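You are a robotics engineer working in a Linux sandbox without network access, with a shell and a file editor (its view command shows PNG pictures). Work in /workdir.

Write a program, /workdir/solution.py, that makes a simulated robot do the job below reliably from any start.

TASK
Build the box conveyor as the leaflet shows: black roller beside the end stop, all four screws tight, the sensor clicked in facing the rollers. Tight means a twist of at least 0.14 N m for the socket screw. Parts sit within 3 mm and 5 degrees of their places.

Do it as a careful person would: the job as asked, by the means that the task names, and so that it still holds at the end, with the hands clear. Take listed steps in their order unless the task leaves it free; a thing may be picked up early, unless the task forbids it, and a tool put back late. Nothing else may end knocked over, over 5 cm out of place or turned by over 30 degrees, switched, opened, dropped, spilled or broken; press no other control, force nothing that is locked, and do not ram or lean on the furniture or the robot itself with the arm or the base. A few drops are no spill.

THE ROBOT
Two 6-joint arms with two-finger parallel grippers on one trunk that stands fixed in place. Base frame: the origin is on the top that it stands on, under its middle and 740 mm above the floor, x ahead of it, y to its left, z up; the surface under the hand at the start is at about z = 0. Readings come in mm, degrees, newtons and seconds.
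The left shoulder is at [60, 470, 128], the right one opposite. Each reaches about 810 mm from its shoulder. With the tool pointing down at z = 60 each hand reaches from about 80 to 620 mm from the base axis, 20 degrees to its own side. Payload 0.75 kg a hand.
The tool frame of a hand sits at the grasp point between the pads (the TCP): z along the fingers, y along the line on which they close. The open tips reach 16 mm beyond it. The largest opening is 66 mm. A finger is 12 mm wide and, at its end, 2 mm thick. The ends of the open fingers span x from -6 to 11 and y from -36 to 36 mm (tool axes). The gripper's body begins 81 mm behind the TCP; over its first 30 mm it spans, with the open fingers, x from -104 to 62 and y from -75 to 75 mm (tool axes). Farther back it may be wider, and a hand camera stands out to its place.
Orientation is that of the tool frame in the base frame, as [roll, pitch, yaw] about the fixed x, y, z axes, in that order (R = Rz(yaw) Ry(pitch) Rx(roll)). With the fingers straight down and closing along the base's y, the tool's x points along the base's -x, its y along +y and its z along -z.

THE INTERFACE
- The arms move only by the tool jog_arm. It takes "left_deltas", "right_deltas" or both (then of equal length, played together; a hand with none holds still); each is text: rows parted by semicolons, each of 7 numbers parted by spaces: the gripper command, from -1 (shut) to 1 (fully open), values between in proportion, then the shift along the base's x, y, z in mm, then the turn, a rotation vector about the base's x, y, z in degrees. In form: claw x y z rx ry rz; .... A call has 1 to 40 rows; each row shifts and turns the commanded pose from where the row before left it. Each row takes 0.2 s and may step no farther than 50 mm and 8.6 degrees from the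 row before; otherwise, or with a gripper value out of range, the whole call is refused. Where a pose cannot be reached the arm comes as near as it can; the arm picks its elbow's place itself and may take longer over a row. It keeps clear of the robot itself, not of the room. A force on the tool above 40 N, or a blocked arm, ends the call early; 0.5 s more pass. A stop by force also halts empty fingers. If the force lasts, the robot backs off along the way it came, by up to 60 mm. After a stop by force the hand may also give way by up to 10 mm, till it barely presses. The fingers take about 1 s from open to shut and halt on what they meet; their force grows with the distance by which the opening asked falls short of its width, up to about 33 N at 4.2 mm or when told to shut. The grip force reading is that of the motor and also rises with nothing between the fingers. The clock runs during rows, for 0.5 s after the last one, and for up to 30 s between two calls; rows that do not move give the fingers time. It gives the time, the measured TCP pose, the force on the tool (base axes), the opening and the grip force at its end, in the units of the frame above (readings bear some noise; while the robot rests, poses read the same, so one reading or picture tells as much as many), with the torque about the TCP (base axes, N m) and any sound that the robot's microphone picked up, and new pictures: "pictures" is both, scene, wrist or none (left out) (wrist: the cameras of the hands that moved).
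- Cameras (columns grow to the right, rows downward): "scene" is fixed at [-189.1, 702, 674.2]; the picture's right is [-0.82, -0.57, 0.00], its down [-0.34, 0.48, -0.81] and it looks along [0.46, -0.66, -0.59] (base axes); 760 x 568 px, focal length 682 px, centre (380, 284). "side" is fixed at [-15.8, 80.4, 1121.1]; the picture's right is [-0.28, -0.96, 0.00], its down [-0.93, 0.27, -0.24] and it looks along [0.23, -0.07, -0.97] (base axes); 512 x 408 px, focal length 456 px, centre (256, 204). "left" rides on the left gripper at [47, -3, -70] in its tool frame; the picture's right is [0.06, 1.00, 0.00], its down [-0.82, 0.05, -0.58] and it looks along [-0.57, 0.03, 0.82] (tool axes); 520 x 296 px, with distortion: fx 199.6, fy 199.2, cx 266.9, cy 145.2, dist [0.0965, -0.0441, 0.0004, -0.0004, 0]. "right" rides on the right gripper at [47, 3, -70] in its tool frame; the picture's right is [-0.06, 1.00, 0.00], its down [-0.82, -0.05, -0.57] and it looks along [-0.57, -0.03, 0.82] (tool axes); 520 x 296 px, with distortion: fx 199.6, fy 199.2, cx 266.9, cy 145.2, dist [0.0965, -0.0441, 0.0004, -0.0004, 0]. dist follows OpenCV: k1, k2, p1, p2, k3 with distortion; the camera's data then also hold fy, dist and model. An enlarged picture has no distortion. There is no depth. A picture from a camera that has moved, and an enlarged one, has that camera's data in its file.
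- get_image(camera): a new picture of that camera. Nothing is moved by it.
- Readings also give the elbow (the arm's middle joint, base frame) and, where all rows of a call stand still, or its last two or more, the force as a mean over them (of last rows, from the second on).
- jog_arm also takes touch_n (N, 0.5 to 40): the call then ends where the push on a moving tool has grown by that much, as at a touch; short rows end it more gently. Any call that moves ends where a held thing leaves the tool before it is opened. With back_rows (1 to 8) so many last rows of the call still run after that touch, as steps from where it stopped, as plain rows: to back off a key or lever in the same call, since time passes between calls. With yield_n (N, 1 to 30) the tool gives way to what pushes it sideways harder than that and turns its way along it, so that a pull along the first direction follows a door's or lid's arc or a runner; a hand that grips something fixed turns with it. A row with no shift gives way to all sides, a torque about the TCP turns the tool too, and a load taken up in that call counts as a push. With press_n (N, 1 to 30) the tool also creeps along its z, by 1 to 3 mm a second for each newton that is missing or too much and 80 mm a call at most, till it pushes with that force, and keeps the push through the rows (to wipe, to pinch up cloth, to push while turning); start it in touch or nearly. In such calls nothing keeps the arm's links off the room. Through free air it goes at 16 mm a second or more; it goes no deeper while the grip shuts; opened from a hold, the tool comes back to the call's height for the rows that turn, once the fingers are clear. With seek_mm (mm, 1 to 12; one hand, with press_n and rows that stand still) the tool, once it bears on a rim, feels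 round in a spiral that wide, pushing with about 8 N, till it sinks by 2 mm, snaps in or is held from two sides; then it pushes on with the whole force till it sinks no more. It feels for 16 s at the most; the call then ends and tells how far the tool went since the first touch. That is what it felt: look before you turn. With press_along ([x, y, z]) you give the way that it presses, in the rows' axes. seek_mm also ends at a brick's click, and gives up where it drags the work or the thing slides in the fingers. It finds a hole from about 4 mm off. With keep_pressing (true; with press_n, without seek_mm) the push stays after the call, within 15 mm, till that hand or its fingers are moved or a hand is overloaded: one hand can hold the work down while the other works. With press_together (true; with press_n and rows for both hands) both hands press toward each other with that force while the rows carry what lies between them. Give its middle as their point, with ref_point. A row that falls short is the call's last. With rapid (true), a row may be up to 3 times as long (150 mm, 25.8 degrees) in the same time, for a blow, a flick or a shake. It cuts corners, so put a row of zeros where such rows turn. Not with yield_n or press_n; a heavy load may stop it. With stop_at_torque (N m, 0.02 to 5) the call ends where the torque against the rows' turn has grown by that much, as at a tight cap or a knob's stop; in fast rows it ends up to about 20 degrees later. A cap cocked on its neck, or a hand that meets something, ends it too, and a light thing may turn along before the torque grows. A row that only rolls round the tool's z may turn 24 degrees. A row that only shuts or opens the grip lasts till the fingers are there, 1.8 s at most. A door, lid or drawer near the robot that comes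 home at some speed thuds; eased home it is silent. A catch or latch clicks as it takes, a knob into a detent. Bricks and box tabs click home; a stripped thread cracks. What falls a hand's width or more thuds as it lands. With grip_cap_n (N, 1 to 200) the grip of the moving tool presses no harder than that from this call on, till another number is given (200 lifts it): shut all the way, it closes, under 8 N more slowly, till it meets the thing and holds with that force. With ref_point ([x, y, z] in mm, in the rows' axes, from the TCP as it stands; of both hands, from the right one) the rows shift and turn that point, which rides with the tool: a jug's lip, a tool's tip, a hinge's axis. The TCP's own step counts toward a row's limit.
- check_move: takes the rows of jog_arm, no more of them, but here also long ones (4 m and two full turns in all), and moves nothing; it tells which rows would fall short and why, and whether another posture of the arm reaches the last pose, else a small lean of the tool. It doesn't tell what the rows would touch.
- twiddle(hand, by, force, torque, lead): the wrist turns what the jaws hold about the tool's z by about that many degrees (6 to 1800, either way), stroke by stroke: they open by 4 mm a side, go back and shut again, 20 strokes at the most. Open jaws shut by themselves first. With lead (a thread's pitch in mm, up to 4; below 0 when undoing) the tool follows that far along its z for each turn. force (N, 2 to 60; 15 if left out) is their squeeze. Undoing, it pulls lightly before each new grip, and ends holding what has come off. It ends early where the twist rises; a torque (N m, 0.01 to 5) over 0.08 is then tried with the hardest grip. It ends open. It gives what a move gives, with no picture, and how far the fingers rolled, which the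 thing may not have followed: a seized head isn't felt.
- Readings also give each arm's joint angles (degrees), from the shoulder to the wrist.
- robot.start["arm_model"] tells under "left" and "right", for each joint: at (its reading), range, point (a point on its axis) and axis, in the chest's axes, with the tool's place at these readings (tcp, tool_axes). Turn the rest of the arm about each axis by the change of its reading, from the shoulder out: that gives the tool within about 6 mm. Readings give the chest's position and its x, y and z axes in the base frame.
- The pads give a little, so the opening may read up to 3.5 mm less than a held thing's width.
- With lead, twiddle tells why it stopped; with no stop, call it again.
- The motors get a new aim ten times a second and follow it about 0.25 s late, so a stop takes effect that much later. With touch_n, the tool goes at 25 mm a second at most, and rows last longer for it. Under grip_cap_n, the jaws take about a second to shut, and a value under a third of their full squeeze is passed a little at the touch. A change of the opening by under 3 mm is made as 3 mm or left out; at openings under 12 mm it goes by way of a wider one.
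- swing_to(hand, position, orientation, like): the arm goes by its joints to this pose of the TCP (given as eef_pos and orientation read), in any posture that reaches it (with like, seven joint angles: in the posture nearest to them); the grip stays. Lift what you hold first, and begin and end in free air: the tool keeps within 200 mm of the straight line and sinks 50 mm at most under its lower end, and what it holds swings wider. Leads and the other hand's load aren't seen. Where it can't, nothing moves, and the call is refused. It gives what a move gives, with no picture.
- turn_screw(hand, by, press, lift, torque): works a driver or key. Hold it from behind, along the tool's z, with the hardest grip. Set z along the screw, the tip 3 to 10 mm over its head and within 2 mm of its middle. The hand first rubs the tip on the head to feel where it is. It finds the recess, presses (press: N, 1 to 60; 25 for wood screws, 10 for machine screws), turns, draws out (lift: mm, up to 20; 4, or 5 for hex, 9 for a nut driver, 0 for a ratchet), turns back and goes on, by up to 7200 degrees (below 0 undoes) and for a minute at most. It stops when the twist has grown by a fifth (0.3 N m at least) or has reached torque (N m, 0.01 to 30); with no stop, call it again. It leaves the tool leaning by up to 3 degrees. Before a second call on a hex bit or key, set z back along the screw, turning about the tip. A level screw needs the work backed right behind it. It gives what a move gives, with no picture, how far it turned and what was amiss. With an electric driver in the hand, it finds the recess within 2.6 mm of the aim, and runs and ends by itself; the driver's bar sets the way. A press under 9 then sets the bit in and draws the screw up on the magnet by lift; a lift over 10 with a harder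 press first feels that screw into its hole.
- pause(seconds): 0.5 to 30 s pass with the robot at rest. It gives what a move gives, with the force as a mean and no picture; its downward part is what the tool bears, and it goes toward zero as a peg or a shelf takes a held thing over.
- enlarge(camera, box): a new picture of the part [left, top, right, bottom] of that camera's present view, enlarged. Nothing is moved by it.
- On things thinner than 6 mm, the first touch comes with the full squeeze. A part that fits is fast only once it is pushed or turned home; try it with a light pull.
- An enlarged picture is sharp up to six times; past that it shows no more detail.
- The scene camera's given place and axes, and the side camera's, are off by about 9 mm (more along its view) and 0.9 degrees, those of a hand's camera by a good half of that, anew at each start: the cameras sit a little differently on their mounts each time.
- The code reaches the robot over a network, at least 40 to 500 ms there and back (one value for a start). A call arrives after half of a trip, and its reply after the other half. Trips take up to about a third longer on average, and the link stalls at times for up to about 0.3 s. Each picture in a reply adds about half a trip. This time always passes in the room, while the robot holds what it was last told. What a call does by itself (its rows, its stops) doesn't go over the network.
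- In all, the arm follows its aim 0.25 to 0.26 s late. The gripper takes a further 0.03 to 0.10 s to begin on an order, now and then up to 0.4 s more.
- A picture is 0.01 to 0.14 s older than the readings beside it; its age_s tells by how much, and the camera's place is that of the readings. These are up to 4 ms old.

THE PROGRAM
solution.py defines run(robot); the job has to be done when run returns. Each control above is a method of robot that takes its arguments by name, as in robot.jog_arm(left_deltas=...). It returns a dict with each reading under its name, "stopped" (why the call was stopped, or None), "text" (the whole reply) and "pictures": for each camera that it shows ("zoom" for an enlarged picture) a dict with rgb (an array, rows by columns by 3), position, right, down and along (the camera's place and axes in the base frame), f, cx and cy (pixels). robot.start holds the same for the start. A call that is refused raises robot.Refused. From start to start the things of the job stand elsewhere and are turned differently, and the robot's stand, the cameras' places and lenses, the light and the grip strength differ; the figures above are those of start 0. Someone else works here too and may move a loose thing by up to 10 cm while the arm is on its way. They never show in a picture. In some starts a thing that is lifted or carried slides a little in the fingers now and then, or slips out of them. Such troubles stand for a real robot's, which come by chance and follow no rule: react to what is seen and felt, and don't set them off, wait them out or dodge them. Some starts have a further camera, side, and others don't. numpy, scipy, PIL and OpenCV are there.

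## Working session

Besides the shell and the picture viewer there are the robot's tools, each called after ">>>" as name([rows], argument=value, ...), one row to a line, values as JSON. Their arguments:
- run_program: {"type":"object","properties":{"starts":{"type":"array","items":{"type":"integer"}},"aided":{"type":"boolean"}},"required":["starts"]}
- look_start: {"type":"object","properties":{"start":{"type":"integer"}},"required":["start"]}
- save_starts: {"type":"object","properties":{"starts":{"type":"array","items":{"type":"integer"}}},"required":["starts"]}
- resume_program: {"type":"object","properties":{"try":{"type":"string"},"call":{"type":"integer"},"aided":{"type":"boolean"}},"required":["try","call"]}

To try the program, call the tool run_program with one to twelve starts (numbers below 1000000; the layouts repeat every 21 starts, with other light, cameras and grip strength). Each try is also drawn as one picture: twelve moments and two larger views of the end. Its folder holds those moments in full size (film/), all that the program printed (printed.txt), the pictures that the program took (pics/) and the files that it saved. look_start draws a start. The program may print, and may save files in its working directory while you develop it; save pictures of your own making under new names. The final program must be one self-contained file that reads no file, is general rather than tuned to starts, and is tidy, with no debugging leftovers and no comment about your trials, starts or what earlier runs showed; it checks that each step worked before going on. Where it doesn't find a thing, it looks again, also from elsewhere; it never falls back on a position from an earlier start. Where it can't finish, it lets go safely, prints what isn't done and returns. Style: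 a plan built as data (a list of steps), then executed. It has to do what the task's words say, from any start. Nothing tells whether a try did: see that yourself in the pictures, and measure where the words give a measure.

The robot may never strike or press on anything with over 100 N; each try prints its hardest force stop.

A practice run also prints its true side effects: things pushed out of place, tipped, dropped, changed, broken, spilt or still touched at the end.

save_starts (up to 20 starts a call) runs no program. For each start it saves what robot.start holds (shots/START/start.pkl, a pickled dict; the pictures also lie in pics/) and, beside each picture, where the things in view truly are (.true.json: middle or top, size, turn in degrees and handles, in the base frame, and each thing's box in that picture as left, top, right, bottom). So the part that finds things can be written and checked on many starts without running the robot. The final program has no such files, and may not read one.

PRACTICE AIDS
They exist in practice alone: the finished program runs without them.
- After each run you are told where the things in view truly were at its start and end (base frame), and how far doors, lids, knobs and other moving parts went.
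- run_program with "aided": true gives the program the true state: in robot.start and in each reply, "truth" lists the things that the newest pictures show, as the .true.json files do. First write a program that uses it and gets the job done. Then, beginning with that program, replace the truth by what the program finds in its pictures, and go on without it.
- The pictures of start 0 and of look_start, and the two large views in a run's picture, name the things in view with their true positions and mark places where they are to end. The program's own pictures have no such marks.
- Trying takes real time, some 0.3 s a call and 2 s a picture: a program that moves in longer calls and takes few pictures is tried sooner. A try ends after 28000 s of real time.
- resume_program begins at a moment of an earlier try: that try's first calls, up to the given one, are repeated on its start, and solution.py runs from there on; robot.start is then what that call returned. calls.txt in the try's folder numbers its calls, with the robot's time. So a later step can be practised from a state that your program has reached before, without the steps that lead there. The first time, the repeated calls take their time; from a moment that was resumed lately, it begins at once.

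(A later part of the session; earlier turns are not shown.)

View /workdir/runs/059_start173/film.png

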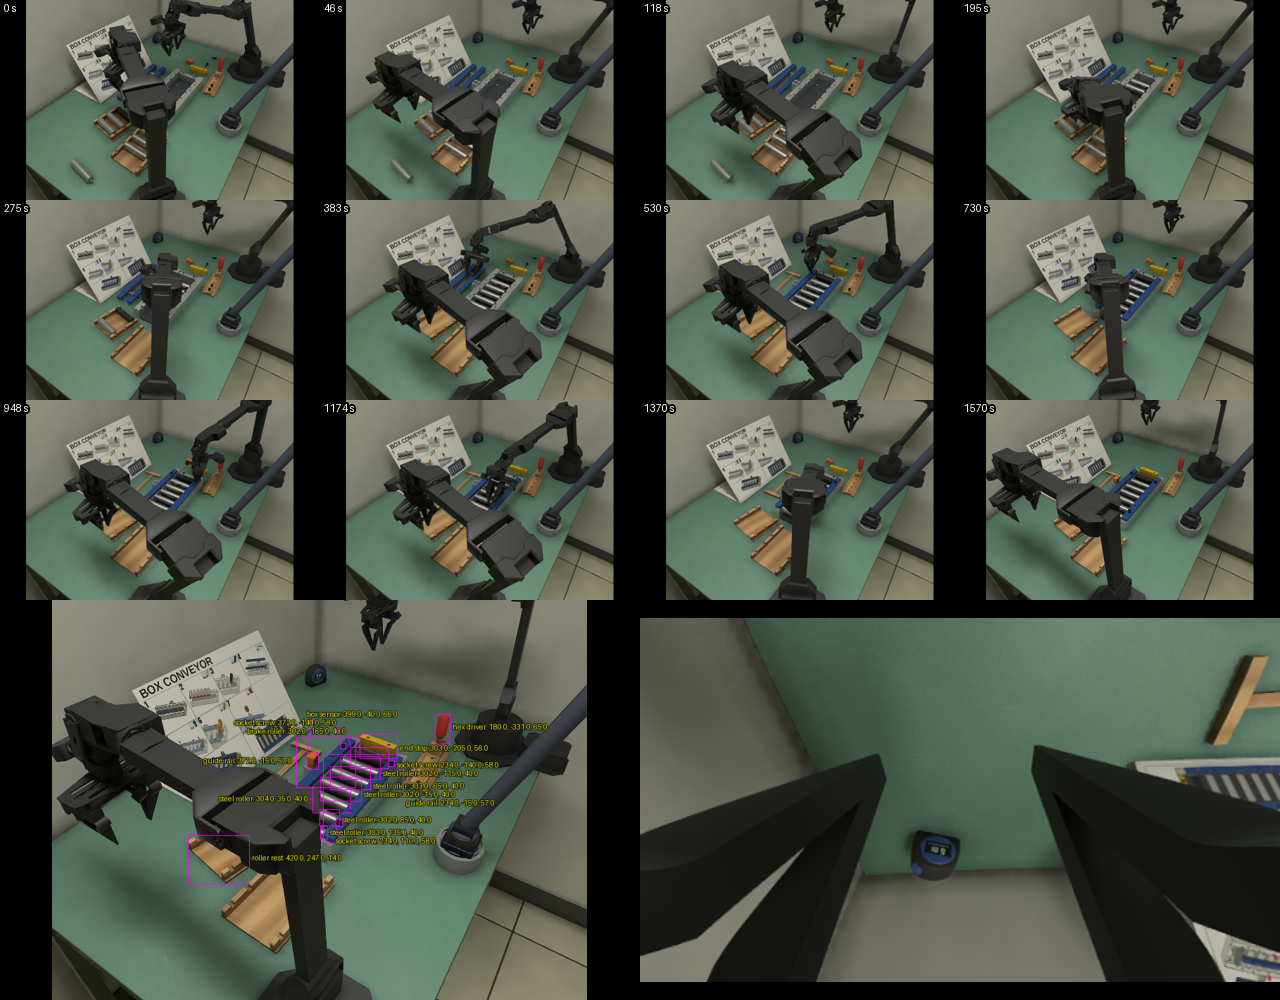

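View /workdir/o.png

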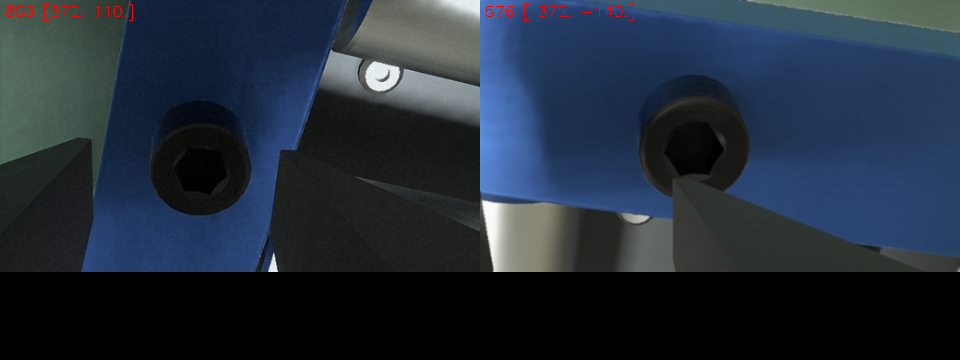

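```bash
cd /workdir && for d in runs/058_* runs/059_*; do echo "== $d"; cat $d/printed.txt; done; grep -n "TIGHT\|def tighten" solution.py
```

```text
== runs/058_start157
seat the black roller: the left arm was stopped: stopped in row 6 (left hand): the held thing left the tool; the commanded pose is now the measured one
seat the end stop: the end stop is not where it was
click in the sensor: the left arm was stopped: stopped in row 4 (left hand): the force on the tool passed its limit at 40 N (the readings are from after the stop); the commanded pose is now the measured one
The conveyor is built.
== runs/058_start161
seat steel roller 2: the steel roller is not where it was
seat the end stop: the right arm was stopped: stopped in row 5 (right hand): the held thing left the tool; the commanded pose is now the measured one
The conveyor is built.
== runs/058_start162
seat steel roller 1: the steel roller is not where it was
The conveyor is built.
== runs/058_start165
The conveyor is built.
== runs/058_start166
click in the sensor: the left arm was stopped: stopped in row 3 (left hand): the force on the tool passed its limit at 40 N (the readings are from after the stop); the commanded pose is now the measured one
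The conveyor is built.
== runs/058_start167
click in the sensor: the left arm was stopped: stopped in row 4 (left hand): the force on the tool passed its limit at 40 N (the readings are from after the stop); the commanded pose is now the measured one
The conveyor is built.
== runs/058_start168
The conveyor is built.
== runs/058_start177
seat steel roller 2: the steel roller is not where it was
The conveyor is built.
== runs/059_start169
The conveyor is built.
== runs/059_start171
The conveyor is built.
== runs/059_start172
seat steel roller 4: the left arm was stopped: stopped in row 6 (left hand): the held thing left the tool; the commanded pose is now the measured one
seat the end stop: the end stop is not where it was
The conveyor is built.
== runs/059_start173
set the sensor: the sensor is not where it was
The conveyor is built.
== runs/059_start175
The conveyor is built.
== runs/059_start176
The conveyor is built.
== runs/059_start179
The conveyor is built.
== runs/059_start185
set the sensor: the sensor is not where it was
set the sensor: the sensor is not where it was
The conveyor is built.
1698:TIGHT, HEAD = 0.14, 11.7  # the twist asked of a screw, and the opening that the fingers read on its head
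2094:    def tighten(self, step):
2117:            proofs += sum(felt > TIGHT + 0.04 for felt in twists) >= 2 and arm.reading[2, 3] > rail + 0.3
2128:                if arm.gap > HEAD - 2 and sum(felt > TIGHT + 0.04 for felt in twists) < 3:
```

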